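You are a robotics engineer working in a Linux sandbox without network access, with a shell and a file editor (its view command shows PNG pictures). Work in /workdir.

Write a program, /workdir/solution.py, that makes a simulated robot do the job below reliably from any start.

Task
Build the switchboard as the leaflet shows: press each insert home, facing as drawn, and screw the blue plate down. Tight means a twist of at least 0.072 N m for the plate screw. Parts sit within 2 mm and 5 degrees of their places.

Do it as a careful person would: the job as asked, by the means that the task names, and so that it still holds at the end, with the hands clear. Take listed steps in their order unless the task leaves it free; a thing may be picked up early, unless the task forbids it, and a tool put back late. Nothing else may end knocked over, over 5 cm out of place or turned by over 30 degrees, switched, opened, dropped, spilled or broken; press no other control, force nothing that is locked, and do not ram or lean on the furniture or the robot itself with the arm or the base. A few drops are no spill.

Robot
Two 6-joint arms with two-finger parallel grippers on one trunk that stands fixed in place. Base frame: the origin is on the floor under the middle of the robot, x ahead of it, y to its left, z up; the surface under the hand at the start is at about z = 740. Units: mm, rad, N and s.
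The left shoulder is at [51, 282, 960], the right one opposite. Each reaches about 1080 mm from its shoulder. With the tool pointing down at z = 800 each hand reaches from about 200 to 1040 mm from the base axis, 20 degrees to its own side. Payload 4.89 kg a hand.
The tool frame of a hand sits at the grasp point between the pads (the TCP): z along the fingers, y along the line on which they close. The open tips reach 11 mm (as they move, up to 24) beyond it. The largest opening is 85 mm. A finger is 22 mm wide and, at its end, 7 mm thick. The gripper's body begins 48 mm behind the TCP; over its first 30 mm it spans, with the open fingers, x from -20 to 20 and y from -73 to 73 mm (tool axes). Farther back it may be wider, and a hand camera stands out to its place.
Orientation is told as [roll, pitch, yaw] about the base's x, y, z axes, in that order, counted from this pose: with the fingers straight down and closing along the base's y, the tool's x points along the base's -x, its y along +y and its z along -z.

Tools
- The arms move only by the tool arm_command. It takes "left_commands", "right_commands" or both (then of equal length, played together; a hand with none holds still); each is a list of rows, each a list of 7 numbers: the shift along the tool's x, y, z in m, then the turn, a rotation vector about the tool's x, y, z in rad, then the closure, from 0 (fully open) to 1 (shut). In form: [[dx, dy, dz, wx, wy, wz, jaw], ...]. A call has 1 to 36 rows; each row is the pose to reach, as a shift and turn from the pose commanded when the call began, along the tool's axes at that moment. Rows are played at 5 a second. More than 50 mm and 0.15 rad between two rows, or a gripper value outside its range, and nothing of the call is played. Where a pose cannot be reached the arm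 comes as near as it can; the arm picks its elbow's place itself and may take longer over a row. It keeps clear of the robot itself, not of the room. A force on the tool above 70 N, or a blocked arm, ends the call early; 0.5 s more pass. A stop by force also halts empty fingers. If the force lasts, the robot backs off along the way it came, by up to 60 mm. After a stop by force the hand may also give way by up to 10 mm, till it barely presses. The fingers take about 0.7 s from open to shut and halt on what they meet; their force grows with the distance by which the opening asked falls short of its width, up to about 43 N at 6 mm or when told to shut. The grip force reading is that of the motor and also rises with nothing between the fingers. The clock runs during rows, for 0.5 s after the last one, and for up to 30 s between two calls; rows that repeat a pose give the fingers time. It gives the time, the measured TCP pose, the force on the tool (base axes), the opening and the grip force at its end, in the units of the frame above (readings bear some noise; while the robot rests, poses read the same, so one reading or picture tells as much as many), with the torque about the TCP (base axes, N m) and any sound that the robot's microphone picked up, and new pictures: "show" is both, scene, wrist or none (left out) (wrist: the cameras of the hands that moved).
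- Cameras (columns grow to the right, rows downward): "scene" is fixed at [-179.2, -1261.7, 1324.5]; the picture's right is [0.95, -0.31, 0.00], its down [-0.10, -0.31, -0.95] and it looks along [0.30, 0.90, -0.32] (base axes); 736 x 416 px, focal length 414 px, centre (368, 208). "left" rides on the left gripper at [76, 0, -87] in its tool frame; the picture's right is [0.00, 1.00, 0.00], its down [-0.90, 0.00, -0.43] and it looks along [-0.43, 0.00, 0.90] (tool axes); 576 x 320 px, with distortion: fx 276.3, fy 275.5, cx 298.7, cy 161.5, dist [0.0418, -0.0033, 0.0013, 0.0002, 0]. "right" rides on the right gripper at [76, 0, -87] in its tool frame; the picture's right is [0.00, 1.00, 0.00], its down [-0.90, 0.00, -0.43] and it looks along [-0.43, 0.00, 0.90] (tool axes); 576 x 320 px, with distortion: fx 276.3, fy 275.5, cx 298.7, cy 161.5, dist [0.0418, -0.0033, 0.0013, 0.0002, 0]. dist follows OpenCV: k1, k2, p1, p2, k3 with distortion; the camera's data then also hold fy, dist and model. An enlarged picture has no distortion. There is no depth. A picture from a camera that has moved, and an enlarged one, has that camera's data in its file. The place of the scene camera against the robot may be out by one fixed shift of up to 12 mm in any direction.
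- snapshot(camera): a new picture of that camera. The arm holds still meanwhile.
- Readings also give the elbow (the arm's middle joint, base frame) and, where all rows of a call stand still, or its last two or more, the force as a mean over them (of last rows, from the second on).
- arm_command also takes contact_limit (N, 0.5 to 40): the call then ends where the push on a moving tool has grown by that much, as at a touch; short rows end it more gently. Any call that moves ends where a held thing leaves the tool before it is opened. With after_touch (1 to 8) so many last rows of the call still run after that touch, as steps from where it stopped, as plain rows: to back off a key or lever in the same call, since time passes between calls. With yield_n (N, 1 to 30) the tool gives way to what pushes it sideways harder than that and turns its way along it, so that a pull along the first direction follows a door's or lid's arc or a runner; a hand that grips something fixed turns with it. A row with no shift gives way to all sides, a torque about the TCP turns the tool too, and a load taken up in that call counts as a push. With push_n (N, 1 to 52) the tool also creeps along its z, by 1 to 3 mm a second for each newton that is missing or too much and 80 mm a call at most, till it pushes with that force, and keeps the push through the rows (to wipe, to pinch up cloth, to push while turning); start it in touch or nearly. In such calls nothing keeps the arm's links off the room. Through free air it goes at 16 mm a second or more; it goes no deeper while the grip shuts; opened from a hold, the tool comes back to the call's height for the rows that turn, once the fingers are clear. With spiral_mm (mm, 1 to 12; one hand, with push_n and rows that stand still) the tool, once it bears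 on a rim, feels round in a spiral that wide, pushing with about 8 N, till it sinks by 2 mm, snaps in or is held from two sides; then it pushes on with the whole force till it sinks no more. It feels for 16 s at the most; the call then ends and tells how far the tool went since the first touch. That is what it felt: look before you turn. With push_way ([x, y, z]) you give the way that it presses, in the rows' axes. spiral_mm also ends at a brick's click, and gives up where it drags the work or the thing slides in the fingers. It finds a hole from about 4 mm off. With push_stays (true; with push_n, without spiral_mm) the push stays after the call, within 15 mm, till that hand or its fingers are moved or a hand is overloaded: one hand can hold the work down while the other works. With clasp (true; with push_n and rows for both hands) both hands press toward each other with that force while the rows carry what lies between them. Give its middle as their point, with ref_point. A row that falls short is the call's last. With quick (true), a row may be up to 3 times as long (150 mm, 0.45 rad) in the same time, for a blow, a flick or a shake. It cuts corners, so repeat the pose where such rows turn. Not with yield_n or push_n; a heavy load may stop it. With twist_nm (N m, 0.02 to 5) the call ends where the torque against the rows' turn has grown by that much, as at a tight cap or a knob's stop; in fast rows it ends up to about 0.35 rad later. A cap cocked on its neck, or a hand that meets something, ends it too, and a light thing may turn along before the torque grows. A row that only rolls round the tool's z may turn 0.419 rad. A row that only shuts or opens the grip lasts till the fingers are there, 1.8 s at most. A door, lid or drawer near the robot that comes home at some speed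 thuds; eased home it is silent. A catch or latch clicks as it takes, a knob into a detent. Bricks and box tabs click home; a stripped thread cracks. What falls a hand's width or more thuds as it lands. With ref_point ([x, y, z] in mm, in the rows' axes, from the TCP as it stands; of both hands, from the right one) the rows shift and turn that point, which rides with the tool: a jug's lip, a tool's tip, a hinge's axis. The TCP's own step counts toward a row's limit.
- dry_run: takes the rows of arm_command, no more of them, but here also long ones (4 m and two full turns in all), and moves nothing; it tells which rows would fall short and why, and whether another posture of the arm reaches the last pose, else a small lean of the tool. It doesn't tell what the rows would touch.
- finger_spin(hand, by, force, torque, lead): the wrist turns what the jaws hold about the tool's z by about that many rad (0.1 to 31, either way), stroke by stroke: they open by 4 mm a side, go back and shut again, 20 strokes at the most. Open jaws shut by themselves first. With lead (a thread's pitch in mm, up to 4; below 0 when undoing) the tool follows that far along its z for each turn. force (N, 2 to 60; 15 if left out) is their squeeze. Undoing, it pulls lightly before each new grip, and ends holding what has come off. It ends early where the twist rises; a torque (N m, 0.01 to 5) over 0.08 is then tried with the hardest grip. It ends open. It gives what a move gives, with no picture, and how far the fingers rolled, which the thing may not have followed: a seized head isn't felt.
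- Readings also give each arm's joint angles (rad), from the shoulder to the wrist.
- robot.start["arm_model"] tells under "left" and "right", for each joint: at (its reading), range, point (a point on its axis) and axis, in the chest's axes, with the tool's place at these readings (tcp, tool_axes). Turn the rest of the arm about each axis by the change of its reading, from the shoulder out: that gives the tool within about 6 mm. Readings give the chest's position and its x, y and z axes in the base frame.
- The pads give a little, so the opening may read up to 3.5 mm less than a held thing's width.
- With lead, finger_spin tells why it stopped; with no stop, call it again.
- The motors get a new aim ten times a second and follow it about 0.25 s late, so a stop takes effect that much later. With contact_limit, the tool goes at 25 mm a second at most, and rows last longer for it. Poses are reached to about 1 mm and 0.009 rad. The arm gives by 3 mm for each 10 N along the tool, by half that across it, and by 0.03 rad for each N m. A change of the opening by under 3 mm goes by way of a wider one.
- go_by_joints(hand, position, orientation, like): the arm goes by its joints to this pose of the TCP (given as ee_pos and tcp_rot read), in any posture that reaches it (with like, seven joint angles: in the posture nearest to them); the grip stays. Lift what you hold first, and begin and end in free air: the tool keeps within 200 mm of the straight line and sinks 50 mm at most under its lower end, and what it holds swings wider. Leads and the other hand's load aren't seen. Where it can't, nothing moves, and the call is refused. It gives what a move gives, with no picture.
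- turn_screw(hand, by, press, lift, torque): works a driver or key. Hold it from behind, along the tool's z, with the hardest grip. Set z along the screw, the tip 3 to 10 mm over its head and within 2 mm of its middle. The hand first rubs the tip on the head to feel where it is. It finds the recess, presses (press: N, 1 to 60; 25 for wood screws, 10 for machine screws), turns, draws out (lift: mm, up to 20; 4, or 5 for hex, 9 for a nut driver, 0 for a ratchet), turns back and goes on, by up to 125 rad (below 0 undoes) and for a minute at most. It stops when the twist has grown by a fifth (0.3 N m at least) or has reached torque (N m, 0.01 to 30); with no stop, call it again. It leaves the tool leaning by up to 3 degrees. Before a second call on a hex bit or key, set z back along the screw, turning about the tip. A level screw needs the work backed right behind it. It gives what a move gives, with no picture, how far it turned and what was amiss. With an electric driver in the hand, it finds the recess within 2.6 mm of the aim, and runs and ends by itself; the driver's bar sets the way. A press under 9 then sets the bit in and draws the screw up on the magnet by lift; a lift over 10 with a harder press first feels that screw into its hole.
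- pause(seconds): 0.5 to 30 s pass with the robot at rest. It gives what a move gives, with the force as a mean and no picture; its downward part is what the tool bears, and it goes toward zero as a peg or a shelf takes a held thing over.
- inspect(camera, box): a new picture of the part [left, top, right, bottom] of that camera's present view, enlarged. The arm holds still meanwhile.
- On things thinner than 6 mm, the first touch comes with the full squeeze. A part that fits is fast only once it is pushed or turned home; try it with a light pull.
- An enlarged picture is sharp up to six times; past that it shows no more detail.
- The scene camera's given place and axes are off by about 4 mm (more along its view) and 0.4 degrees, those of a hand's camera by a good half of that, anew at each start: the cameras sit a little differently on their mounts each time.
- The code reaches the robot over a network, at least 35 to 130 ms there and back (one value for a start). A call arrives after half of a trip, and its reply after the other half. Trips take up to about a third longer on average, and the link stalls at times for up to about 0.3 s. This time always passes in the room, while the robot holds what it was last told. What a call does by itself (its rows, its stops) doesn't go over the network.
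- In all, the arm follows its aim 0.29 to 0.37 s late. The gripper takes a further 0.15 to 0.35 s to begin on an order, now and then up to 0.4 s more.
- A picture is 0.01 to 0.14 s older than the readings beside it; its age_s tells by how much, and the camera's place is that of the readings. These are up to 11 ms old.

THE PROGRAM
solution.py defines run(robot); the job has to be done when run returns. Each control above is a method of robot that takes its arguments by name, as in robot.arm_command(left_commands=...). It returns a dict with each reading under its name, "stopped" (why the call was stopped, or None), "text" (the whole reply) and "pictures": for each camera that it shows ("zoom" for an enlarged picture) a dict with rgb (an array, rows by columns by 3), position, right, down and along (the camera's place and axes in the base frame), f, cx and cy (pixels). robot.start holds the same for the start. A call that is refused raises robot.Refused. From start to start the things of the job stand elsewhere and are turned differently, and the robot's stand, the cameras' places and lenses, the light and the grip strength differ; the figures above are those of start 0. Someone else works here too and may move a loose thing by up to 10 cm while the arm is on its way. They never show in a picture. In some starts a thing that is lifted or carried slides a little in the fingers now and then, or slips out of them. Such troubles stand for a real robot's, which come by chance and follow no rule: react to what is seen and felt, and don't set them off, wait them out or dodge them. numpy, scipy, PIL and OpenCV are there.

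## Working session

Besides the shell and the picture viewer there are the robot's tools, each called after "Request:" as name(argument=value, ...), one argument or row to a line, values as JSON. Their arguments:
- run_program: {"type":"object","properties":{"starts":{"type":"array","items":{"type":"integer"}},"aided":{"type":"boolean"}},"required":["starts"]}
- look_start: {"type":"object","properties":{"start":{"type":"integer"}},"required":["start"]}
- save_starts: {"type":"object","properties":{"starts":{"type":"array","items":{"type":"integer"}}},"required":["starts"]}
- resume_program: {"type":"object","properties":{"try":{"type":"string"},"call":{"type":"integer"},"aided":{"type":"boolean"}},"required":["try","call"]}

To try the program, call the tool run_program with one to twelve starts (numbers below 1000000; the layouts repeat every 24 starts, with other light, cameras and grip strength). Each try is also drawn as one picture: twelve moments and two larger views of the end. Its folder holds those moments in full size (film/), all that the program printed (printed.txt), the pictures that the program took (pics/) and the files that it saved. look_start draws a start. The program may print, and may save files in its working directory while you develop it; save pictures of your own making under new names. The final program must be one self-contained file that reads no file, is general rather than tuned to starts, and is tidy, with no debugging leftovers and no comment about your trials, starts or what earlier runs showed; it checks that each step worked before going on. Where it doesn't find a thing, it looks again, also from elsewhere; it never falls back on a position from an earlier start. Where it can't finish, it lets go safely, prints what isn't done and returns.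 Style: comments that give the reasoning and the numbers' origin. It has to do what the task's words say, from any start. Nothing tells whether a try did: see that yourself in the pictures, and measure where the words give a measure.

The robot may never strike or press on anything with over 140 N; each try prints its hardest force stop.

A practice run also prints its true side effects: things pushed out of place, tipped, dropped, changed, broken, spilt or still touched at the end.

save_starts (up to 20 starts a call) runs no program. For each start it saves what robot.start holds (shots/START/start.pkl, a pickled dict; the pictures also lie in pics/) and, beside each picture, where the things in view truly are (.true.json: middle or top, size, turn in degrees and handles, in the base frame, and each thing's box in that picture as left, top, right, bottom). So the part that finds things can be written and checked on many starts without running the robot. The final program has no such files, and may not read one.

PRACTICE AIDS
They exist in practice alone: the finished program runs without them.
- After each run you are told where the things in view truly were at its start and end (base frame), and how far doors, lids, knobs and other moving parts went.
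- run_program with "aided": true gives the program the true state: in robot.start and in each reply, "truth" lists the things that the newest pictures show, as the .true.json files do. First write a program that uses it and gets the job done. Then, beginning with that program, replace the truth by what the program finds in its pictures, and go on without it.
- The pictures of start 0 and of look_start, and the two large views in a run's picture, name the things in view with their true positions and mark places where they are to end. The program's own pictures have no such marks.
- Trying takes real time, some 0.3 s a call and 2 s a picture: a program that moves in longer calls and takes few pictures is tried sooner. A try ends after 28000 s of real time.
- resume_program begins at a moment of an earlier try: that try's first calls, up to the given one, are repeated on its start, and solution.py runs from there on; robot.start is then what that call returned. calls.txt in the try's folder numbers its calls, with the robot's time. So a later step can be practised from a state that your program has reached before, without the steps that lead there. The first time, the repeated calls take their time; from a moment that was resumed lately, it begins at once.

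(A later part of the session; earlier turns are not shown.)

```bash
cd /workdir && cat src/42_place.py src/45_plan.py
```

```text
# ------------------------------------------------------------------- looking and getting about

class Thing:
    """A loose thing.  While its place is not known, pose tells where to look first."""

    def __init__(self, shape, pose, known=True):
        self.shape, self.pose, self.known = shape, pose, known


class Workplace:
    """What is known of the bench, and how the arms get about and look there."""

    SURE, LIKELY, FAINT = 0.65, 0.45, 0.3       # grades; wrong shapes seldom get over 0.4
    HEADROOM = 10.0                             # kept between a travelling hand and all else

    def __init__(self, robot):
        self.arms = Arm(robot, "right"), Arm(robot, "left")
        self.busy = self.arms[0]                # one arm works at a time, the other is parked
        self.bench = Bench()
        self.chance = np.random.default_rng(0)
        self.base = None                        # the base's pose
        self.fitted = []                        # shapes with their seats in the base's frame
        self.loose = []

    def board(self):
        if self.base is None:
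            return []
        return [(BASE, self.base)] + [(shape, self.base @ seat) for shape, seat in self.fitted]

    def scene(self, without=None):
        return self.board() + [(thing.shape, thing.pose) for thing in self.loose
                               if thing.known and thing is not without]

    # ---- getting about

    def skyline(self):
        """The height to keep over, 12 mm wide of things; a stray insert may stand anywhere."""
        heights = np.maximum(self.bench.heights(self.scene()), self.bench.clutter)
        return self.bench.grown(np.maximum(heights, TABLE + REGULATOR.size[2]), 12) + self.HEADROOM

    def sunk(self, points, layer):
        """How far the points lie under a layer of heights, at the most."""
        return float((self.bench.under(layer, points) - points[:, 2]).max())

    def route(self, arm, goal):
        """Goes up, over what is in the way, and down.  Under the skyline it feels its way."""
        skyline, goal = self.skyline(), arm.drawn_in(goal)
        poses, lifts = [arm.pose, *arm.path(arm.pose, goal, 30.0)], []
        for pose in poses:
            points = arm.body(pose, max(arm.opening, arm.asked))
            if arm.load:
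                points = np.vstack([points, carry(pose @ arm.held, arm.load.shape.points)])
            lifts.append(max(0.0, self.sunk(points, skyline)))
        levels = np.array([pose[2, 3] for pose in poses]) + lifts
        levels = np.minimum(np.maximum.accumulate(levels),
                            np.maximum.accumulate(levels[::-1])[::-1])
        poses = [arm.drawn_in(shift(z=level - pose[2, 3]) @ pose)
                 for pose, level in zip(poses, levels)]
        # The arm lags and would cut the first corner, so it waits there for two rows.
        arm.move(*poses[:1] * (2 if lifts[0] else 0), *poses, stride=40.0, rest=2)
        if lifts[-1] > self.HEADROOM / 2:
            arm.creep(goal)
        elif lifts[-1]:
            arm.move(goal)

    def park(self, arm):
        if gap(arm.pose, arm.parked)[0] > 30:
            self.route(arm, arm.parked)

    def travel(self, arm, goal):
        self.park(self.arms[arm is self.arms[0]])
        self.busy = arm
        self.route(arm, goal)

    def nearest(self, point):
        """The arm to look at a point with: the one at work, unless it is a long way for it."""
        return min(self.arms, key=lambda arm: max(norm((point - arm.foot)[:2]), 900)
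                   - 40 * (arm is self.busy))

    # ---- looking

    def views_of(self, arm, point, sights, box=None):
        """Pictures of a point.  A sight is the turn from the arm's bearing, slant and distance.

        A sight that is out of reach or too near to something is swung toward the arm.
        """
        skyline, views, outward = self.skyline(), [], arm.bearing(point)
        if not arm.load:
            arm.asked = 85.0                    # wide open, the fingers leave the middle free
        for angle, slant, distance in sights:
            for swing in np.arange(0, 1, 0.08):
                pose = (shift(*point) @ leaning(swing * heading(outward)) @ shift(*-point)
                        @ arm.aim(point, outward + angle, slant, distance))
                if arm.reaches(pose, 10) and self.sunk(arm.body(pose, 85), skyline) <= 0:
                    self.travel(arm, pose)
                    views.append(arm.look(box, 20))
                    break
        return views

    def overview(self, arm, x, y, distance):
        point = np.array([x, y, TABLE])
        return self.views_of(arm, point, [(-arm.bearing(point), 0.2, distance)])

    def board_shape(self):
        """The base with all that is in it, as one shape."""
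        board = Shape("board", BASE.size)
        for shape, seat in (BASE, np.eye(4)), *self.fitted:
            board.merge(shape, seat[:3, 3])
        return board

    def track_board(self, views, reach=6.0):
        """Each push shifts the board a little, so its pose is taken anew.  Tells if it shows."""
        board, others = self.board_shape(), self.scene()[len(self.board()):]
        pose = sweep(views, board, self.base, reach, reach / 80, others)
        pose, grade = fit(views, board, pose, (3, 3, 0.7, 0, 0, 0.03), others=others)
        if grade > self.LIKELY:
            self.base = pose
        return grade > self.LIKELY

    def find_board(self, arm):
        """Looks for the board from high up, from one place after the other."""
        board = self.board_shape()
        for y, x in itertools.product((-100, -400, 200, -650, 450), (760, 1000, 520)):
            for view in self.overview(arm, x, y, 450):
                places = scan([Evidence(view, [])], board, shift(z=TABLE),
                              np.array([x - 250, y - 350]), np.array([x + 300, y + 350]), 8)
                found = [recognise([view], board, pose, [], 12) for pose, _ in places]
                pose, grade = max(found, key=lambda result: result[1], default=(None, 0))
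                if grade > self.SURE:
                    self.base = pose
                    return
        raise Trouble("the wooden base was not found")

    def measure(self, thing):
        """Looks at a thing from close by; from all round unless it stands upright."""
        shape, pose = thing.shape, thing.pose
        upright = is_level(shape, pose) and tilt_of(pose) < 0.1
        sights = [(angle, 0.35 if upright else 0.5, max(190, 1.1 * shape.size.max()))
                  for angle in ((-0.8, 0.8) if upright else (-2.3, -0.8, 0.8, 2.3))]
        point = middle(shape, pose)
        views = self.views_of(self.nearest(point), point, sights, corners(shape, pose))
        if not views:
            return 0.0
        thing.pose, grade = recognise(views, shape, pose, self.scene(thing), 7)
        return grade * self.is_vacant(thing)

    def is_vacant(self, thing):
        """Whether the thing, less a skin of 3 mm, is clear of the bench and of known things."""
        core = []
        for low, high in thing.shape.boxes():
            if high[2] - low[2] > 1:
                skin = np.minimum(3, (high - low) / 2)
                core += itertools.product(*np.linspace(low + skin, high - skin, 3).T)
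        core = carry(thing.pose, core)
        for shape, pose in self.scene(thing):
            points, boxes = carry(inverse(pose), core)[:, None], shape.boxes()
            if ((points > boxes[:, 0]) & (points < boxes[:, 1])).all(2).any():
                return False
        return core[:, 2].min() > TABLE - 1.5

    def guesses(self, views, shape, point):
        """Poses near a point where the views may show a shape, lying anyhow; the best first."""
        scene, low, high = self.scene(), point[:2] - 150, point[:2] + 150
        evidence = [Evidence(view, scene) for view in views]
        poses = [pose for way in resting(shape)
                 for pose, _ in scan(evidence, shape, shift(z=TABLE) @ way, low, high, 2,
                                     lambda spots: self.bench.under(self.bench.open, spots))]
        # It may also lean on other things or lie on the board, where something odd shows.
        spots = grid_of(low, high, 3.0, TABLE)
        spots[..., 2] = self.bench.under(self.bench.grown(self.bench.heights(scene), 4), spots)
        odd, free = np.array([item.read(item.odd, spots + UP * shape.size.min() / 2)
                              for item in evidence]).transpose(1, 0, 2, 3)
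        spots = spots[((odd * free).sum(0) > 0.5 * free.sum(0) + 0.1)
                      & (self.bench.under(self.bench.bare, spots) > 0)]
        if len(spots):
            poses += breed(evidence, shape, spots, self.chance)
        found = [recognise(views, shape, pose, scene, 4) for pose in poses]
        found = [(pose, grade) for pose, grade in found
                 if grade > self.FAINT and self.is_vacant(Thing(shape, pose))]
        if not found:
            return []
        gain = gains(evidence, shape, np.array([pose for pose, _ in found]))
        # Edges and colours count alike; a level pose is likelier than a tilted one.
        worth = [grade + 0.7 * share + 0.1 * is_level(shape, pose)
                 for (pose, grade), share in zip(found, gain / abs(gain).max())]
        return [found[k][0] for k in np.argsort(worth)[::-1] if gain[k] > 0]

    def seek(self, thing):
        """Looks for a thing where it was last, then farther and farther round."""
        shape, last = thing.shape, middle(thing.shape, thing.pose) * [1, 1, 0] + TABLE * UP
        points = grid_of(last[:2] - 880, last[:2] + 880, 220, TABLE).reshape(-1, 3)
        near_bare = self.bench.grown(self.bench.bare * (self.bench.clutter <= TABLE), 80)
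        points = [point for point in points if self.bench.under(near_bare, point)]
        for point in [last] + sorted(points, key=lambda point: norm(point - last))[:20]:
            first = self.chance.uniform(-0.5, 0.5)
            views = self.views_of(self.nearest(point), point + 15 * UP,
                                  [(first + angle, 0.35, 290) for angle in (-1.9, 0, 1.9)])
            if not views:
                continue
            self.track_board(views)
            best, tried = (self.LIKELY, None), []
            for pose in self.guesses(views, shape, point):
                if len(tried) < 3 and best[0] < self.SURE and all(
                        gap(pose, other)[0] > 4 for other in tried):
                    tried.append(pose)
                    guess = Thing(shape, pose)
                    best = max(best, (self.measure(guess), guess.pose), key=lambda pair: pair[0])
            if best[1] is not None:
                thing.pose, thing.known = best[1], True
                return
        raise Trouble("it was not found on the bench")

    # ---- the first look round

    def calibrate(self, arm):
        """Five views of the base tell where the camera sits, and where this arm has the base."""
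        sights = (0, 0.1, 240), (0, 0.55, 200), (1.5, 0.3, 270), (2.6, 0.15, 230), (-1.5, 0.3, 270)
        for _ in range(3):
            views = self.views_of(arm, carry(self.base, [0, 0, RIM]), sights,
                                  corners(BASE, self.base))
            if len(views) > 2:
                pose, grade = recognise(views, BASE, arm.calibrate(views, self.base), [], 1)
                if grade > self.SURE:
                    if arm is self.arms[0]:
                        self.base = on_table(*pose[:2, 3], yaw_of(pose))
                    arm.agree(pose[:3, 3], self.base[:3, 3])
                    return
            arm.fix = np.eye(4)
            self.find_board(arm)
        raise Trouble(f"the {arm.side} camera got no good views of the base")

    def survey(self):
        """Finds the board, maps the bench round it, and finds the loose things."""
        self.find_board(self.arms[0])
        views = []
        # A view from 400 mm holds 300 by 500 mm sharply enough; eight of them overlap well.
        for arm, rows in zip(self.arms, ((-20, -270), (230, 480))):
            self.calibrate(arm)
            for x, y in (-110, rows[0]), (170, rows[0]), (170, rows[1]), (-110, rows[1]):
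                views += self.overview(arm, *self.base[:2, 3] + (x, y), 400)
        wanted = collections.Counter([PLATE] + [shape for shape, _ in INSERTS] + [SCREW] * 4)
        low, high = self.base[:2, 3] - (300, 480), self.base[:2, 3] + (400, 620)
        for kinds in [shape for shape in wanted if shape is not SCREW], [SCREW]:
            evidence = [Evidence(view, self.scene()) for view in views]
            allowed = self.bench.open & (self.bench.grown(self.bench.heights(self.scene()), 10)
                                         <= TABLE)
            guesses = []
            for shape in kinds:
                for pose, likeness in scan(evidence, shape, shift(z=TABLE), low, high,
                                           2 * wanted[shape] + 4,
                                           lambda spots: self.bench.under(allowed, spots)):
                    pose, grade = recognise(views, shape, pose, self.scene(), 4)
                    guesses.append((grade + likeness, grade, Thing(shape, pose)))
            guesses.sort(key=lambda guess: -guess[0])
            # What is plain from afar is taken at once.  The rest, and the screws, which are a
            # few pixels wide from there, get a close look once the map tells the way.
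            for close in False, True:
                for _, grade, thing in guesses:
                    if wanted[thing.shape] and self.is_vacant(thing) and thing not in self.loose:
                        if (self.measure(thing) > self.LIKELY if close and grade > self.FAINT
                                else grade > self.SURE and thing.shape is not SCREW):
                            self.loose.append(thing)
                            wanted[thing.shape] -= 1
                self.learn(views)
        self.loose += [Thing(shape, self.base, False) for shape in wanted.elements()]

    def learn(self, views):
        scene = self.scene()
        self.bench.learn([Evidence(view, scene) for view in views], scene)


# ------------------------------------------------------------------------------------- grasps

Grasp = collections.namedtuple("Grasp", "tool width toll")     # tool: in the thing's own frame
Plan = collections.namedtuple("Plan", "cost arm grasp seat thing pose skew spot",
                              defaults=[None] * 7)

PAD = 11.0                                      # half a finger's width
PLAY = 8.0                                      # the fingers come in this much wider than a thing
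# Width between the pads and height of the finger tips on a thing that is put in place.  The
# tips then stay 2.5 mm over the base's rim, the fuse base and the plate; on a screw they reach
# 2.5 mm under its head, from where it cannot be squeezed out.
GRIPS = collections.defaultdict(lambda: (WIDE, RIM - FLOOR + 2.5), {
    BRIDGE: (31.8, CAP - FUSE_FLOOR + 3.5), PLATE: (RIB, SHEET + 2.5), SCREW: (9.0, SHANK - 2.5)})


def grasp_at(frame, lean, side, width, depth=0.0, aside=0.0, toll=0.0):
    """A grasp that closes along the frame's y and leans about it, the tips depth past its origin."""
    return Grasp(frame @ turn(y=lean) @ shift(x=aside) @ turn(z=side) @ DOWN
                 @ shift(z=depth - tip_depth(width)), width, toll)


@functools.lru_cache(None)
def final_grasps(shape):
    """Grasps that fit in the board.  Leaning gives 4 mm more reach for each degree."""
    width, low = GRIPS[shape]
    grasps = []
    for lean, side in itertools.product(np.arange(-3, 4) / 10, (0, math.pi)):
        # A screw's flat head is taken near the lower corner of a leaning pad.
        aside = np.clip(-40 * lean, -8, 8) if shape is SCREW else 0.0
        frame = shift(x=aside, z=low + PAD * abs(math.sin(lean)))
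        grasps.append(grasp_at(frame, lean, side, width))
    return grasps


@functools.lru_cache(None)
def other_grasps(shape):
    """Grasps from any side, to fetch a thing nearer or to stand it up."""
    if shape is PLATE:
        return []
    if shape is SCREW:                          # a lying head, by the pad's corner at the bench
        return [grasp_at(shift(z=SHANK + 1.75), lean, side, 9.0, 2.5, math.copysign(9.5, lean))
                for lean in (-0.6, -0.45, 0.45, 0.6) for side in (0, math.pi)]
    grasps = []
    for across, lean in itertools.product((np.eye(4), turn(z=math.pi / 2), turn(x=math.pi / 2)),
                                          np.arange(36) * math.pi / 18):
        length, width, height = shape.size @ abs(across[:3, :3])
        skin = 0.5 / max(abs(math.sin(lean)) / length, abs(math.cos(lean)) / height)
        grasps += [grasp_at(shift(z=shape.size[2] / 2) @ across, lean, side, width, depth,
                            toll=0.03 * (5 - depth))
                   for side in (0, math.pi) for depth in (5, 0, 7 - skin)]
    return grasps


def guises(shape, pose):
    """The poses that cannot be told from this one."""
    count = 24 if shape is SCREW else shape.facings
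    return [pose @ turn(z=2 * math.pi * k / count) for k in range(count)]


def askew(shape, pose, angle):
    """The pose turned about the upright through the thing's middle."""
    return nudged(pose, np.array([0, 0, 0, 0, 0, angle]), np.eye(3), middle(shape, pose))


def facings(shape, seat, grasp):
    """The ways in which a thing that is held so may sit in its seat."""
    if shape is not SCREW:
        return guises(shape, seat)
    # The nearest insert's corner is 13.7 and 9.7 mm from a hole.  Upright fingers clear it when
    # they close across that line; leaning ones when they point outward.
    outward = math.atan2(math.copysign(9.7, seat[1, 3]), math.copysign(13.7, seat[0, 3]))
    seats = []
    for pose in guises(shape, shift(*seat[:3, 3]) @ turn(z=outward)):
        tool = pose @ grasp.tool
        lean = lean_of(tool)
        if (lean @ heading(outward) > 0 if norm(lean) > 0.01
                else abs(tool[:2, 1] @ heading(outward)) < 0.3):
            seats.append(pose)
    return seats


class Planner(Workplace):
    """Chooses arm and grasp.  Costs are such that setting a thing down on the way counts 2."""

    RELAY = 2.0
    UPRIGHTING = 7.0                            # a relay with the hand leaning far, both ways

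    def hazards(self, thing=None):
        """Layers of heights, with the cost of each mm that the hand would sink into them."""
        layers = [(0.1, self.bench.clutter)]    # only guessed
        if thing:
            heights = self.bench.heights(self.scene(thing))
            layers += [(3.0, heights), (0.03, self.bench.grown(heights, 4))]
        return layers

    def strain(self, arm, tool, grasp, hazards):
        """The cost of having the hand at a pose."""
        lean = norm(lean_of(tool))
        if lean > 1.0 or abs(tool[2, 1]) > 0.6 or not arm.reaches(tool):
            return math.inf
        spare, _, roll, _ = arm.posture(shift(z=50) @ tool)
        points = arm.body(tool, grasp.width + PLAY)
        return (2 * lean + 3 * abs(tool[2, 1]) + 0.1 * abs(roll) + 0.2 * max(0, 4 - spare)
                + sum(rate * max(0, self.sunk(points, layer)) for rate, layer in hazards))

    def endings(self, shape, seats):
        """For each arm and final grasp, the cheapest seat."""
        hazards, plans = self.hazards(), []
        for arm, grasp in itertools.product(self.arms, final_grasps(shape)):
            options = [Plan(self.strain(arm, self.base @ pose @ grasp.tool, grasp, hazards),
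                            arm, grasp, pose)
                       for seat in seats for pose in facings(shape, seat, grasp)]
            plans.append(min(options, key=lambda plan: plan.cost))
        plans.sort(key=lambda plan: plan.cost + 0.15 * (plan.arm is not self.busy))
        if plans[0].cost == math.inf:
            raise Trouble("no arm reaches its place")
        return plans

    def spots_for(self, thing, finisher):
        """Free places for a thing with their costs: near, roomy and in the finisher's reach."""
        spots, room = self.bench.free_spots(self.scene(thing), norm(thing.shape.size[:2]) / 2 + 10)

        def distance(point):
            return np.linalg.norm((spots - point)[:, :2], axis=1)

        costs = (0.001 * (distance(thing.pose[:3, 3]) + distance(self.base[:3, 3]))
                 + 0.02 * np.maximum(distance(finisher.foot) - 870, 0)
                 + 0.02 * np.maximum(norm(thing.shape.size[:2]) / 2 + 45 - room, 0))
        return [(costs[k], spots[k]) for k in np.argsort(costs)]

    def resting_place(self, arm, shape, grasp, spots, hazards):
        """The cheapest pose in which the hand can leave a thing on the bench, and its cost."""
        ways = [(self.UPRIGHTING * round(1 - way[2, 2]), way @ turn(z=half))
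                for way in resting(shape) for half in (0, math.pi)[:1 + (abs(way[2, 2]) < 0.5)]]
        spots = [(cost, spot) for cost, spot in spots if norm((spot - arm.foot)[:2]) < 940][:8]
        best = math.inf, None
        for toll, way in ways:
            tool = way @ grasp.tool
            for (cost, spot), yaw in itertools.product(spots, np.arange(12) * math.pi / 6):
                if cost + toll + 2 * norm(lean_of(tool)) < best[0] and tool[2, 2] < -0.5:
                    place = shift(*spot) @ turn(z=yaw)
                    total = cost + toll + self.strain(arm, place @ tool, grasp, hazards)
                    best = min(best, (total, place @ way), key=lambda pair: pair[0])
        return best

    def plan(self, shape, seats, whim, skew=0.0):
        """The cheapest next move for a thing of that shape: to a seat, or to a better place.

        whim varies the costs, so that a move that has failed is not simply repeated.  At the
        edge of their reach the fingers come in askew, and turn the thing as they close.
        """
        endings = self.endings(shape, seats)
        best = Plan(math.inf)
        things = {thing: self.hazards(thing) for thing in self.loose if thing.shape is shape}

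        def picks(thing, arm, grasp):
            toll = grasp.toll + 0.3 * (arm is not self.busy) + whim * self.chance.random()
            return min((Plan(toll + self.strain(arm, askew(shape, pose, angle) @ grasp.tool, grasp,
                                                things[thing]),
                             arm, grasp, None, thing, pose, angle)
                        for pose in guises(shape, thing.pose) for angle in {skew, -skew}),
                       key=lambda plan: plan.cost)

        for thing, ending in itertools.product(things, endings):
            if ending.cost < best.cost:
                plan = picks(thing, ending.arm, ending.grasp)
                if plan.cost + ending.cost < best.cost:
                    best = plan._replace(cost=plan.cost + ending.cost, seat=ending.seat)
        rest = self.RELAY + endings[0].cost
        for thing in things if rest < best.cost else []:
            spots = self.spots_for(thing, endings[0].arm)
            for plan in sorted((picks(thing, arm, grasp) for arm in self.arms
                                for grasp in final_grasps(shape) + other_grasps(shape)),
                               key=lambda plan: plan.cost):
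                if plan.cost + rest < best.cost:
                    cost, spot = self.resting_place(plan.arm, shape, plan.grasp, spots,
                                                    things[thing])
                    if plan.cost + rest + cost < best.cost:
                        best = plan._replace(cost=plan.cost + rest + cost, spot=spot)
        if best.arm:
            return best
        if skew > 0.4:
            raise Trouble("no arm can get at it")
        return self.plan(shape, seats, whim, skew + 0.15)
```

```bash
cd /workdir && cat src/50_job.py
```

```text
# ------------------------------------------------------------------------------------ the job

SEATED = RIM + SHEET - SHANK                    # the height of a screw's tip when it is down
STARTED = 4.8                                   # it stands this much higher as its thread takes
PITCH = 0.8                                     # of an M5 thread
STROKE = 3.0                                    # a call turns by less than half a turn
TWIST = 0.09                                    # N m: the 0.072 asked, and the reading's noise
# Pressed on a head, the pads pass on 0.002 N m for each newton before they slip.  So the
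# heaviest push that the robot has gives 0.11 N m: enough, and too little to harm the thread.
LIGHT, HEAVY = 10.0, 52.0
UPRIGHT_REACH = 905.0                           # from an arm's foot, with 15 mm to spare


class Job(Planner):
    """The steps of the leaflet."""

    TRIES = 12                                  # for each part; a relay uses one up, too

    def __init__(self, robot):
        super().__init__(robot)
        self.tight = 0

    # ---- taking and leaving

    def pick(self, plan):
        """Takes a thing.  It may have been moved, so it is looked at all the way down."""
        arm, thing, grasp = plan.arm, plan.thing, plan.grasp
        shape, others, thing.pose = thing.shape, self.scene(thing), plan.pose
        arm.asked = opening = grasp.width + PLAY + 40 * abs(plan.skew)

        def goal(back=0.0):
            return askew(shape, thing.pose, plan.skew) @ grasp.tool @ shift(z=-back)

        self.travel(arm, goal(75))
        pose, grade = recognise([arm.look(corners(shape, thing.pose), 15)], shape, thing.pose,
                                others, 8)
        if grade > self.LIKELY:
            thing.pose = pose
        elif self.measure(thing) < self.LIKELY:
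            thing.known = False
            raise Trouble("it is not where it was seen")
        distance, angle = gap(thing.pose, plan.pose)
        if distance > 10 or angle > 0.3:
            raise Trouble("it lies otherwise than it seemed from afar")
        arm.asked = opening
        self.travel(arm, goal(45))

        thing.known = False                     # from here on, a failure leaves its place in doubt
        arm.creep(goal(1))
        arm.servo(goal(), 0.6, 0.02)
        if self.follow(arm, thing, others) < self.FAINT:
            raise Trouble("it is not between the fingers")
        arm.servo(goal(), 1.0, 0.04)
        arm.grip(0)
        if not grasp.width - 4.5 < arm.opening < grasp.width + 3:
            closed = arm.opening
            arm.grip(max(closed, grasp.width) + PLAY)
            raise Trouble(f"the fingers closed to {closed:.0f} mm, not {grasp.width:.0f}")
        # Closing has lined it up with the pads; the picture tells the rest.
        off = inverse(goal()) @ arm.pose
        thing.pose = arm.pose @ shift(-off[0, 3], 0, -off[2, 3]) @ inverse(grasp.tool)
        self.follow(arm, thing, others, (0.5, 0.5, 0.05, 0, 0, 0.02 * (shape is not SCREW)))
        arm.load, arm.held, arm.width = thing, inverse(arm.pose) @ thing.pose, grasp.width
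        if not self.comes_up(arm):
            arm.release(PLAY)
            raise Trouble("it does not come up")

    def follow(self, arm, thing, others, freedom=None):
        """Fits a thing at the fingers anew.  Gives the grade."""
        view = arm.look(corners(thing.shape, thing.pose))
        pose, grade = fit([view], thing.shape, thing.pose,
                          freedom or leeway(thing.shape, thing.pose), others=others)
        if grade > self.FAINT:
            thing.pose = pose
        return grade

    def comes_up(self, arm):
        """A light pull: 4 N is more than any loose part weighs, and less than the board."""
        arm.play(arm.path(arm.pose, shift(z=12) @ arm.pose, 4.0), contact_limit=4.0)
        return not arm.stopped

    def check_hold(self, arm):
        """A carried thing may have slid down between the pads, or swung about their axis."""
        shape, pose = arm.load.shape, arm.load.pose
        view = arm.look(corners(shape, pose), 10)
        across = np.cross(arm.pose[:3, 1], UP)
        axes = np.array([across, np.cross(UP, across), UP]).T

        def fitted(*freedom):
            return max((fit([view], shape, shift(z=-drop) @ pose, freedom, (3, 1.5, 0.6),
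                            self.scene(), axes) for drop in (0, 4)), key=lambda result: result[1])

        if shape is PLATE:
            seen, grade = fitted(1, 1, 3, 0.02, 0.05, 0.02)
        else:
            # One view tells a small thing's tilt only to 0.1 rad and its slide to 1.5 mm, so a
            # tilt has to fit clearly better, and a lesser slide is not believed.
            seen, grade = fitted(0.05, 0.05, 3, 0, 0, 0)
            swung, better = fitted(0.05, 0.3, 3, 0, 0.1, 0)
            if better > grade + 0.15 and gap(swung, pose)[1] > 0.1:
                seen, grade = swung, better
            elif gap(seen, pose)[0] < 1.5:
                return
        if grade > self.LIKELY:
            arm.held, arm.load.pose = inverse(arm.pose) @ seen, seen
            if gap(seen, pose)[1] > 0.2:
                raise Trouble("it has swung in the fingers")

    def bear(self, arm, force, **options):
        """Goes down till the push is borne and the hand sinks no more."""
        for _ in range(5):
            height = arm.pose[2, 3]
            arm.push(force, 10, **options)
            if arm.force[2] > force / 2 and height - arm.pose[2, 3] < 1:
                return
        raise Trouble("nothing bears it")

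    def set_down(self, arm, pose):
        thing = arm.load
        self.travel(arm, shift(z=55) @ pose @ inverse(arm.held))
        self.check_hold(arm)
        arm.creep(shift(z=4) @ pose @ inverse(arm.held))
        arm.servo(shift(z=3) @ pose @ inverse(arm.held), 2, 0.05)
        self.bear(arm, 3)
        arm.release(PLAY)
        arm.move(arm.pose @ shift(z=-30), stride=6.0)
        thing.pose, thing.known = shift(*(thing.pose - pose)[:2, 3]) @ pose, True

    def recover(self):
        """After a failure: leaves what is held on a free place, and gets the hand clear."""
        arm = self.busy
        for _ in range(3):
            try:
                if arm.load:
                    grasp = Grasp(inverse(arm.held), arm.width, 0.0)
                    spot = self.resting_place(arm, arm.load.shape, grasp,
                                              self.spots_for(arm.load, arm),
                                              self.hazards(arm.load))[1]
                    if spot is None:
                        break
                    self.set_down(arm, spot)
                arm.rise(40)
                return
            except Trouble as trouble:
                print(f"While getting clear: {trouble}")
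        if arm.load:                            # no free place could be had: where it is, then
            arm.push(3, 36)
            arm.release(PLAY)
        arm.rise(40)

    # ---- putting in place

    def over(self, arm, seat, height):
        """The tool's pose that has the load that high over its seat."""
        return shift(z=height) @ self.base @ seat @ inverse(arm.held)

    def height_over(self, arm, seat):
        return arm.pose[2, 3] - self.over(arm, seat, 0)[2, 3]

    def sight_board(self, arm):
        """Takes the board's pose from where the hand is.  Gives the view, or None if the board
        was not close to where it had been."""
        view = arm.look()
        if self.track_board([view]):
            return view
        if not self.track_board([view], 25):
            self.find_board(arm)
        return None

    def bring(self, arm, seat, height):
        """Carries the load over its seat, and looks at both from there.  Gives the view."""
        for _ in range(3):
            self.travel(arm, self.over(arm, seat, height))
            self.check_hold(arm)
            view = self.sight_board(arm)
            if view:
                return view
        raise Trouble("the board does not show under the hand")

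    def snaps(self, arm, seat):
        """Presses the load home.  Its catch takes about 10 N and is heard; failing that, a light
        pull tells.  Giving way sideways lets the bay's walls centre it; where it stands on top
        of them, 10 mm up, it feels round for the bay."""
        for attempt, force in enumerate((12, 12, 20)):
            if attempt and self.height_over(arm, seat) > 6:
                arm.push(12, 6, spiral_mm=3)
            else:
                arm.push(force, 12, yield_n=2)
            if "snap" in arm.text:
                return True
        arm.ease()
        return not self.comes_up(arm)

    def press_in(self, arm, seat):
        for _ in range(3):
            # From 50 mm it clears all that is in the base; from 14 mm its foot is 3 mm over the
            # bay's walls.
            first = self.bring(arm, seat, 50)
            arm.move(self.over(arm, seat, 45))
            arm.creep(self.over(arm, seat, 18))
            self.track_board([first, arm.look()], 2)
            arm.move(self.over(arm, seat, 14), stride=3.0)
            arm.servo(self.over(arm, seat, 14), 0.5, 0.008)
            if self.snaps(arm, seat):
                arm.release(6)
                return
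            arm.rise(30)
        raise Trouble("it does not snap in")

    def lay_plate(self, arm, seat):
        """Its windows have 0.9 mm of play round the inserts, which stand up to 22 mm over it."""
        for _ in range(4):
            first = self.bring(arm, seat, 45)
            arm.move(self.over(arm, seat, 35))
            arm.creep(self.over(arm, seat, 25))
            self.track_board([first, arm.look()], 2)
            arm.servo(self.over(arm, seat, 24), 0.4, 0.004, 8)
            arm.play(arm.path(arm.pose, self.over(arm, seat, 13), 4.0), contact_limit=3.0)
            if not arm.stopped:
                arm.servo(self.over(arm, seat, 13), 0.4, 0.004, 8)
            self.bear(arm, 6, yield_n=1)
            if self.height_over(arm, seat) > 6:
                arm.push(6, 6, spiral_mm=3)
            if self.height_over(arm, seat) < 3:
                arm.load = None
                try:
                    self.draw_board_near(arm)
                except Trouble as trouble:
                    print(f"Sliding the board nearer: {trouble}.")
                arm.release(3.5)                # the inserts leave the fingers no more room
                return
            arm.rise(30)
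        raise Trouble("it does not go down over the inserts")

    def start_screw(self, arm, seat):
        """Its tip goes 11.7 mm into the hole before the thread takes."""
        for _ in range(3):
            self.bring(arm, seat, SHANK + 30)
            arm.move(self.over(arm, seat, SHANK + 24))
            arm.creep(self.over(arm, seat, SHANK + 3))
            arm.servo(self.over(arm, seat, SHANK + 2), 0.3, 0.05, 10)
            self.bear(arm, 3, yield_n=1)
            for _ in range(2):                  # on the plate's rim, then on the base's
                if self.height_over(arm, seat) > STARTED + 4:
                    arm.push(4, 6, spiral_mm=3)
            if abs(self.height_over(arm, seat) - STARTED) <= 4:
                arm.release(4)
                return
            arm.rise(30)
        raise Trouble("it does not find its hole")

    def install(self, shape, seats):
        """Gets a thing of that shape into one of the seats.  Gives the seat."""
        put = {PLATE: self.lay_plate, SCREW: self.start_screw}.get(shape, self.press_in)
        failures = 0
        for _ in range(self.TRIES):
            for thing in self.loose:
                if thing.shape is shape and not thing.known:
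                    self.seek(thing)
            try:
                plan = self.plan(shape, seats, 0.3 * max(0, failures - 1))
                self.pick(plan)
                if plan.seat is None:
                    self.set_down(plan.arm, plan.spot)
                    continue
                put(plan.arm, plan.seat)
            except Trouble as trouble:
                print(f"The {shape.name}: {trouble}; trying again.")
                failures += 1
                self.recover()
                continue
            self.loose.remove(plan.thing)
            self.fitted.append((shape, shift(z=STARTED * (shape is SCREW)) @ plan.seat))
            plan.arm.rise(30)
            return plan.seat
        raise Trouble(f"the {shape.name} could not be put in")

    # ---- tightening

    def draw_board_near(self, arm):
        """With the hand on the plate's rib, slides the board over bare bench till upright
        fingers reach all four holes.  Of straight ways up to 200 mm it takes the best."""
        lengths = np.arange(0, 201, 10.0)[:, None]
        ways = lengths[..., None] * [[*heading(k * math.pi / 12), 0] for k in range(24)]
        loose = self.bench.grown(self.bench.heights(self.scene()[len(self.board()):]), 8)
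        taken = (self.bench.clutter > TABLE) + 5 * (loose > TABLE)
        sole = grid_of(-BASE.size / 2 - 3, BASE.size / 2 + 3, 4, 0).reshape(-1, 3)
        for _ in range(3):
            holes = carry(self.base, np.c_[HOLES, np.zeros(4)]) + ways[:, :, None]
            far = np.min([np.linalg.norm((holes - each.foot)[..., :2], axis=3)
                          for each in self.arms], 0)
            hits = self.bench.under(taken, carry(self.base, sole) + ways[:, :, None]).sum(2)
            costs = (np.maximum(far - (UPRIGHT_REACH - 20), 0).sum(2) + 0.05 * lengths
                     + 2 * np.maximum.accumulate(hits))
            way = ways.reshape(-1, 3)[costs.argmin()]
            if far[0].max() < UPRIGHT_REACH or not way.any():
                return
            self.base = shift(*way) @ self.base
            arm.move(shift(*way) @ arm.pose, stride=5.0, rest=2, contact_limit=25.0)

    def over_head(self, seat):
        """Brings shut, upright fingers over a screw.  Gives the arm and the point to start from,
        which has their tips 3 mm over a head that is only started."""
        for _ in range(3):
            point = (self.base @ seat)[:3, 3]
            arm = min(self.arms, key=lambda arm: max(norm((point - arm.foot)[:2]), 860)
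                      - 5 * (arm is self.busy))
            arm.asked, rise = 0.0, SHANK + HEAD + STARTED + 3 + tip_depth(0)
            self.travel(arm, tool_pose(point + (rise + 30) * UP, arm.bearing(point)))
            if self.sight_board(arm):
                point = carry(self.base @ seat, rise * UP)
                arm.creep(tool_pose(point, arm.bearing(point)))
                return arm, point
        raise Trouble("the board does not show under the hand")

    def wind_back(self, arm, point):
        """Lifts the fingers to that point and rolls them to where a stroke starts."""
        if arm.force[2] > LIGHT / 2:
            arm.ease(3)
        pose = tool_pose(point, arm.angles(arm.pose)[0])
        angle = arm.posture(pose)[2] - STROKE / 2
        arm.roll(pose, 1, angle, 0.4)
        return pose @ turn(z=angle)

    def wring(self, arm, point):
        """A stroke with the heavy push.  Tells whether the screw bore TWIST from the start."""
        arm.servo(self.wind_back(arm, point), 0.4, 0.1)
        arm.push(HEAVY, 16)
        start = arm.pose
        arm.roll(start, 0, STROKE - 1, 0.1, push_n=HEAVY, twist_nm=TWIST)
        if not arm.stopped:
            return False
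        if "torque" not in arm.stopped:
            raise Trouble(f"the turning was stopped ({arm.stopped})")
        gone = gap(start, arm.pose)[1]
        arm.roll(arm.pose, 8, 1.0, 0.07, push_n=HEAVY)          # on, till the tips slip
        return gone < 0.35

    def tighten(self, index):
        """Runs a started screw down and tightens it, with the shut finger tips pressed on its
        head: a pinch finds too little hold on a head that is down, and too little room.

        The turning drags the board along a little, so it is looked at between the strokes.
        """
        seat = shift(*self.fitted[index][1][:2, 3], SEATED)
        strokes = math.ceil((STARTED + 0.5) / PITCH * 2 * math.pi / STROKE)
        for _ in range(16):
            try:
                arm, point = self.over_head(seat)
                tight = not strokes and self.wring(arm, point)
                for _ in range(min(strokes, 5)):
                    self.wind_back(arm, point)
                    arm.roll(arm.pose, 6, STROKE, 0.4, push_n=LIGHT)
                    strokes -= 1
                height = arm.pose[2, 3] - point[2] + STARTED + 3
                arm.ease(5)
                arm.rise(20)
                if tight and height > 1.5:
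                    raise Trouble(f"it binds {height:.1f} mm over the plate")
            except Trouble as trouble:
                print(f"Tightening a screw: {trouble}; trying again.")
                self.recover()
                continue
            if tight:
                self.fitted[index] = SCREW, seat
                self.tight += 1
                return
        raise Trouble("a screw did not come tight")

    # ---- the whole

    def faults(self):
        """Looks at the board from three sides.  Gives the parts that do not show in their seats."""
        centre = carry(self.base, [0, 0, RIM])
        views = self.views_of(self.nearest(centre), centre,
                              [(angle, 0.35, 250) for angle in (-1.5, 0, 1.5)],
                              corners(BASE, self.base))
        self.track_board(views)
        parts, faults = self.board(), []
        for index, (shape, pose) in enumerate(parts[1:]):
            seen, grade = fit(views, shape, pose, (1, 1, 3, 0, 0, 0.03), (4, 2, 1),
                              parts[:index + 1] + parts[index + 2:])
            if shape is not SCREW and (grade < self.FAINT or gap(seen, pose)[0] > 2.5):
                faults.append(index)
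        return faults

    def build(self):
        self.survey()
        for shape, seat in INSERTS:
            self.install(shape, [seat])
        for index in self.faults():
            print(f"The {self.fitted[index][0].name} does not show as home.")
        self.install(PLATE, [shift(z=RIM)])
        # The plate has more play than the screws, so all four are started before any is tightened.
        free = [shift(x, y, SEATED) for x, y in HOLES]
        while free:
            used = self.install(SCREW, free)
            free = [seat for seat in free if gap(seat, used)[0] > 1]
        # Tightening works the board outward, so the farthest screw comes first.
        spots = {index: (self.base @ seat)[:3, 3]
                 for index, (shape, seat) in enumerate(self.fitted) if shape is SCREW}
        for index in sorted(spots, key=lambda index: -min(norm(spots[index] - arm.foot)
                                                          for arm in self.arms)):
            self.tighten(index)
        for index in self.faults():
            print(f"Not done: the {self.fitted[index][0].name} does not show as home.")


def run(robot):
    job = Job(robot)
    try:
        job.build()
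    except Trouble as trouble:
        left = [thing.shape.name for thing in job.loose] if job.loose or job.fitted else ["all"]
        print(f"Stopped: {trouble}.  Not put in: {', '.join(left) or 'nothing'}.  "
              f"Screws tight: {job.tight} of 4.")
    try:
        job.recover()
        for arm in job.arms:
            job.park(arm)
    except Trouble as trouble:
        print(f"The hands are not parked: {trouble}.")
```

```bash
cd /workdir && cat dev/mk.sh dev/wrap.py dev/fast.py dev/xc.py dev/dbg.py dev/v1.py dev/sub.py; ls dev runs
```

```text
#!/bin/bash
# usage: mk.sh [extra files]; builds solution.py from src plus extras, and dev/S.py for offline use
cd /workdir; cat src/*.py "$@" > solution.py; cat src/*.py dev/dbg.py > dev/S.py; python3 -m py_compile solution.py


# ---- dev wrapper
import pickle, time, sys, contextlib, traceback
np.set_printoptions(suppress=True, precision=1, linewidth=250)
def P6(T): return np.r_[T[:3, 3], np.degrees(rotation_of(T))].round(1)
def PY(T): return '(%.1f %.1f %.1f y%.1f t%.1f)'%(*T[:3,3],math.degrees(yaw_of(T)),math.degrees(tilt_of(T)))
def PT(T): return '[%.1f %.1f %.1f y%.0f l%.2f]'%(*T[:3,3],math.degrees(yaw_of(T@DOWN)),norm(lean_of(T)))
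ST=dict(depth=0,t=0,views=0,quiet=0,job=None,calls=0)
def show(x):
    if isinstance(x,Shape): return x.name
    if isinstance(x,Thing): return x.shape.name+PY(x.pose)
    if isinstance(x,Arm): return x.side
    if isinstance(x,Plan): return 'Plan(%.2f %s %s w%.0f %s %s)'%(x.cost,x.arm.side,show(x.thing),x.grasp.width,PT(x.pose@x.grasp.tool) if x.thing else '', 'seat'+PY(x.seat) if x.seat is not None else 'spot'+PY(x.spot))
    if isinstance(x,View): return 'v%d'%getattr(x,'n',-1)
    if isinstance(x,np.ndarray) and x.shape==(4,4): return PY(x)
    if isinstance(x,(float,np.floating)): return '%.2f'%x
    if isinstance(x,(list,tuple)): return '['+' '.join(show(i) for i in x[:6])+']' if not(x and isinstance(x[0],tuple) and isinstance(x[0][0],Shape)) else '..'
    if callable(x): return ''
    return str(x)
def say(*a): print('%5.0f'%ST['t'],' '*ST['depth']+' '.join(map(str,a)),flush=True)
def trace(owner,name,head=True,after=None):
    f=getattr(owner,name)
    def g(self,*a,**k):
        if head: say('>',name,*map(show,a))
        ST['depth']+=1
        try: r=f(self,*a,**k)
        except Trouble as e:
            ST['depth']-=1; say('!',name,e); raise
        ST['depth']-=1
        if r is not None or not head or after: say('<',name,*([] if head else map(show,a)),'->',show(r),after(self,*a) if after else '')
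        return r
    setattr(owner,name,g)
def armstate(a,*x): return 'tq%.2f '%a.reply[a.side+'_ft_torque'][2]+'%s F%s w%.1f %s %s'%(PT(a.pose),a.force,a.opening,[l for l in a.text.split('\n') if l.startswith(('heard','the '))] or '',a.stopped[:70])
for n in 'find_board','seek','survey','pick','set_down','recover','press_in','lay_plate','start_screw','install','tighten','faults': trace(Job,n)
trace(Job,'calibrate',after=lambda s,a:(P6(a.fix),a.bias,PY(s.base)))
for n in 'measure','plan','guesses','comes_up','wring','over_head','draw_board_near':
    if hasattr(Job,n): trace(Job,n,False)
trace(Job,'track_board',False,lambda s,*a:PY(s.base))
trace(Job,'check_hold',False,lambda s,a:P6(a.held@DOWN))
for n in ('push','grip','roll'): trace(Arm,n,False,armstate)
trace(Arm,'servo',False,lambda a,g,*x:(a.pose-g)[:3,3])
_read=Arm.read
def read(self,reply): ST['t']=reply['t']; ST['calls']+=1; self.reply=reply; _read(self,reply)
Arm.read=read
_look=Arm.look
def look(self,*a,**k):
    v=_look(self,*a,**k); v.n=ST['views']; ST['views']+=1; j=ST['job']
    with open('views.pkl','ab') as f: pickle.dump(dict(n=v.n,jpg=cv2.imencode('.png',v.rgb.astype(np.uint8))[1],f=v.f,centre=v.centre,stated=v.stated,camera=v.camera,tool=v.tool,opening=self.opening,side=self.side,load=self.load and (self.load.shape.name,self.held),scene=[(s.name,p) for s,p in j.scene()],lost=[(t.shape.name,t.pose) for t in j.loose if not t.known]),f)
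    return v
Arm.look=look
_fit=fit
def fit(views,shape,pose,*a,**k):
    r=_fit(views,shape,pose,*a,**k)
    if not ST['quiet']: say('  fit',show(views),shape.name,PY(r[0]),'d',(middle(shape,r[0])-middle(shape,pose)),'%.1f'%math.degrees(gap(r[0],pose)[1]),'g%.2f'%r[1])
    return r
_rec=recognise
def recognise(views,shape,pose,*a,**k):
    ST['quiet']+=1; r=_rec(views,shape,pose,*a,**k); ST['quiet']-=1
    if r[1]>0.3 or len(views)<5: say('  rec',show(views),shape.name,PY(r[0]),'d',(middle(shape,r[0])-middle(shape,pose)),'%.1f'%math.degrees(gap(r[0],pose)[1]),'g%.2f'%r[1])
    return r
_init=Job.__init__
def init(self,robot): ST['job']=self; _init(self,robot)
Job.__init__=init
_learn=Job.learn
def learn(self,views):
    _learn(self,views); b=self.bench; np.savez_compressed('bench.npz',bare=b.bare,open=b.open,clutter=b.clutter)
Job.learn=learn
_run=run
def run(robot):
    t0=time.time(); real=sys.stdout; notes=[]
    class Tee:
        def __init__(s,f): s.f=f
        def write(s,x):
            s.f.write(x)
            if x[:1].isalpha() and x[:5]!='STATE': notes.append(x[:80])
        def flush(s): s.f.flush()
    with open('out.txt','w') as f, contextlib.redirect_stdout(Tee(f)):
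        try: _run(robot)
        except Exception: traceback.print_exc(file=f); notes.append(traceback.format_exc()[-300:])
    print('%.0fs real, %d calls, %d views'%(time.time()-t0,ST['calls'],ST['views']),*notes[:7],sep='\n')

# ---- dev: short survey (right arm; plate and screws only)
def fast_survey(self, n=4):
    arm = self.arms[0]; self.find_board(arm); self.calibrate(arm); views = []
    for x, y in (-110, -20), (170, -20), (170, -270), (-110, -270), (-110, 230), (150, 230):
        views += self.overview(arm, *self.base[:2, 3] + (x, y), 400)
    low, high = self.base[:2, 3] - (300, 480), self.base[:2, 3] + (300, 400)
    pose, _ = scan([Evidence(v, self.scene()) for v in views], PLATE, shift(z=TABLE), low, self.base[:2, 3] + (200, -100), 1)[0]
    self.loose.append(Thing(PLATE, recognise(views, PLATE, pose, self.scene(), 4)[0])); self.learn(views)
    allowed = self.bench.open & (self.bench.grown(self.bench.heights(self.scene()), 10) <= TABLE)
    G = []
    for pose, l in scan([Evidence(v, self.scene()) for v in views], SCREW, shift(z=TABLE), low, high, 10, lambda s: self.bench.under(allowed, s)):
        pose, g = recognise(views, SCREW, pose, self.scene(), 4); G.append((g + l, Thing(SCREW, pose)))
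    for _, t in sorted(G, key=lambda g: -g[0]):
        if n and norm((t.pose[:3, 3] - arm.foot)[:2]) < 900 and self.measure(t) > 0.55: self.loose.append(t); n -= 1
    self.learn(views)
    self.arms[1].span = 1.0; self.park = lambda arm: Job.park(self, arm) if arm is self.arms[0] else None

# ---- dev: look at the driver
def _build(self):
    arm = self.arms[0]; robot = arm.robot
    self.park(self.arms[1]); self.find_board(arm); self.calibrate(arm)
    def truth(): return [t for t in robot.snapshot(camera='right')['truth'] if 'driver' in t['name']]
    for dy in -400, -500, -330:
        self.overview(arm, self.base[0, 3] - 40, self.base[1, 3] + dy, 330); D = truth()
        if D: break
    say('DRIVER', D, ST['views']); D = D[0]
    p = np.array(D['centre']); h = np.array(D['handles'][0]); u = (p - h) / norm(p - h); yaw = math.atan2(u[1], u[0]); side = np.cross(UP, u)
    box = lambda c, a, b: [c + i * a * u + j * b * side + k * b * UP for i in (-1, 1) for j in (-1, 1) for k in (-1, 1)]
    self.views_of(arm, p, [(1.57, 0.0, 200), (1.57, 0.8, 200), (-1.57, 0.8, 200)], box(p, 100, 5))
    tip = p + 98 * u
    self.views_of(arm, tip, [(1.57, 0.0, 170), (1.57, 0.8, 150), (-1.57, 0.8, 150)], box(tip, 1, 1))
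    say('VIEWS', ST['views'])
    best = None
    for lean in 0.2, 0.4, 0.6, 0.8, 1.0, 1.1:
        for s in 0, math.pi:
            g = tool_pose(h - 10 * u + 6 * UP, yaw + s, lean * u[:2])
            back = inverse(arm.pose); step = back @ g
            r = robot.dry_run(right_commands=[[*map(float, step[:3, 3] / 1000), *map(float, rotation_of(step)), 0.0]])
            say('DRY', lean, s, arm.reaches(g), np.round(arm.posture(g)[:3], 2), arm.posture(g)[3][1], [l for l in r['text'].split('\n') if not l.startswith(('left', 'right_', 'chest', 't:'))][:2])
            if not s and lean <= 0.8 and norm((arm.posture(g)[3][1] - arm.foot)[:2]) > 260: best = g, lean
    g, lean = best; arm.asked = 55; self.travel(arm, g @ shift(z=-60)); arm.creep(g); arm.look(); arm.grip(0); arm.grip(0); arm.look(); say('GRIP', lean, truth(), arm.reply['right_finger_force'])
    D0 = shift(*p) @ turn(z=yaw); held = inverse(arm.pose) @ D0
    arm.rise(80); arm.look(); say('LIFT', armstate(arm), arm.reply['right_ft_torque'], truth())
    up = shift(h[0] + 100, h[1], TABLE + 102 + 60) @ turn(z=yaw) @ turn(y=math.pi / 2) @ inverse(held)
    arm.rise(120); arm.move(up, rest=3); arm.look(); T = carry(arm.pose @ held, [[102, 0, 0]]); arm.look(T, 15); say('UP', armstate(arm), arm.reply['right_ft_torque'], truth(), T, ST['views'])
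    arm.play(arm.path(arm.pose, shift(z=-70) @ arm.pose, 3), contact_limit=3); T = carry(arm.pose @ held, [[102, 0, 0]]); arm.look(T, 15); say('TOUCH', armstate(arm), T, truth())
    for f in 6, 12, 20:
        arm.push(f, 8); say('PUSH', arm.reply['right_ft_torque'], truth())
    arm.look(T, 15); arm.rise(60); arm.move(shift(z=150) @ g, shift(z=30) @ g); arm.creep(shift(z=2) @ g); self.bear(arm, 3); arm.grip(55); arm.move(arm.pose @ shift(z=-50), stride=10); say('END', truth())
Job.build=_build


# ---- dev helpers
import pickle, time
np.set_printoptions(suppress=True, precision=2, linewidth=200)
def draw(view, shape, pose, others=(), s=2, reach=1.0, im=None):
    if im is None: im = cv2.resize(view.rgb.astype(np.uint8), None, fx=s, fy=s, interpolation=cv2.INTER_CUBIC)
    e = Edges(view, shape, pose, others).match(reach)
    for a, b, w in zip(e.at, e.found, e.weight):
        if w > 0.1: cv2.circle(im, tuple(np.round((b + 0.5) * s - 0.5).astype(int)), 1, (255, 0, 0), -1)
        cv2.circle(im, tuple(np.round((a + 0.5) * s - 0.5).astype(int)), 1, (0, 255, 0), -1)
    return im
NAMES = {'wooden switchboard base': BASE, 'blue face plate': PLATE, 'three pin socket': SOCKET, 'iron regulator': REGULATOR, 'fuse base': FUSE_BASE, 'red main switch': MAIN_SWITCH, 'cream switch': SWITCH, 'green pilot lamp': LAMP, 'black charging outlet': OUTLET, 'white fuse bridge': BRIDGE, 'plate screw': SCREW}
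def true_things(T): return [(NAMES[t['name']], on_table(*t['centre'][:2], math.radians(t['yaw']))) for t in T if t['name'] in NAMES]
def P6(T): return np.r_[T[:3, 3], np.degrees(rotation_of(T))].round(2)
def load_view(d, opening=None):
    v = View.__new__(View); v.rgb = d['rgb'].astype(np.float32); v.height, v.width = v.rgb.shape[:2]
    v.f, v.centre, v.stated, v.camera, v.tool = d['f'], d['centre'], d['stated'], d['camera'], d['tool']
    w = d.get('opening', 85) if opening is None else opening
    v.blinds = [(finger_shape(w), v.tool)] if v.tool is not None else []
    return v
def truth_of(s):
    import json
    return true_things(json.load(open('/workdir/shots/%d/pics/000_left.true.json'%(s%24)))['things'])
def truth_all(s,L=()):
    import json; T={}
    for c in 'left','right','scene':
        for t in json.load(open('/workdir/shots/%d/pics/000_%s.true.json'%(s%24,c)))['things']: T[t['name'],tuple(t['centre'])]=t
    for n,d in L:
        if n=='survey':
            for t in d['truth']: T[t['name'],tuple(t['centre'])]=t
    return true_things(T.values())

BY={s.name:s for s in NAMES.values()}
def load_run(folder):
    V=[]
    with open(folder+'/views.pkl','rb') as f:
        while True:
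            try: d=pickle.load(f)
            except Exception: break
            V.append(d)
    return V
def view_of(d):
    v=load_view(dict(d,rgb=cv2.imdecode(d['jpg'],1))); v.scene=[(BY[n],p) for n,p in d['scene']]; v.n=d['n']; return v
import sys; sys.path.insert(0,'dev')
from S import *
from mont import mont
# usage: v1.py folder out cols scale n...
V=load_run(sys.argv[1]); ns=[int(a) for a in sys.argv[5:]]
ims=[cv2.imdecode(V[n]['jpg'],1) for n in ns]
print([i.shape for i in ims])
mont(ims,int(sys.argv[3]),sys.argv[2],['v%d'%n for n in ns],float(sys.argv[4]))
def sub(p,*pairs):
    s=open(p).read()
    for a,b in zip(pairs[::2],pairs[1::2]):
        assert s.count(a)==1,(p,a,s.count(a)); s=s.replace(a,b)
    open(p,'w').write(s)
dev:
S.py
core1.py
dbg.py
fast.py
lib0.py
m1.py
m2.py
m3.py
m4.py
mk.sh
mont.py
old50.py
skip.py
sub.py
t1.py
t10.py
t11.py
t12.py
t13.py
t14.py
t15.py
t16.py
t17.py
t18.py
t19.py
t2.py
t20.py
t21.py
t22.py
t23.py
t24.py
t25.py
t3.py
t4.py
t5.py
t6.py
t7.py
t8.py
t9.py
v1.py
v2.py
wrap.py
x1.py
x10.py
x11.py
x2.py
x3.py
x4.py
x4h.py
x5.py
x6.py
x7.py
x8.py
x9.py
xa.py
xb.py
xc.py
xd.py
xe.py

runs:
002_start1
004_start1
005_start1
006_start1
007_start1
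008_start1
009_start4
010_start1
011_start1
012_start1
013_start25
013_start49
013_start73
014_start49
015_start49
016_start49
017_start49
018_start25
019_start0
019_start14
019_start19
019_start20
019_start21
019_start6
020_start0
020_start1
020_start4
021_start1
021_start2
021_start3
021_start5
022_start1
022_start13
022_start5
022_start8
023_start4
023_start5
023_start8
024_start4
024_start5
024_start8
025_start13
025_start5
025_start7
025_start8
026_start13
026_start5
026_start8
027_start13
027_start5
027_start8
```

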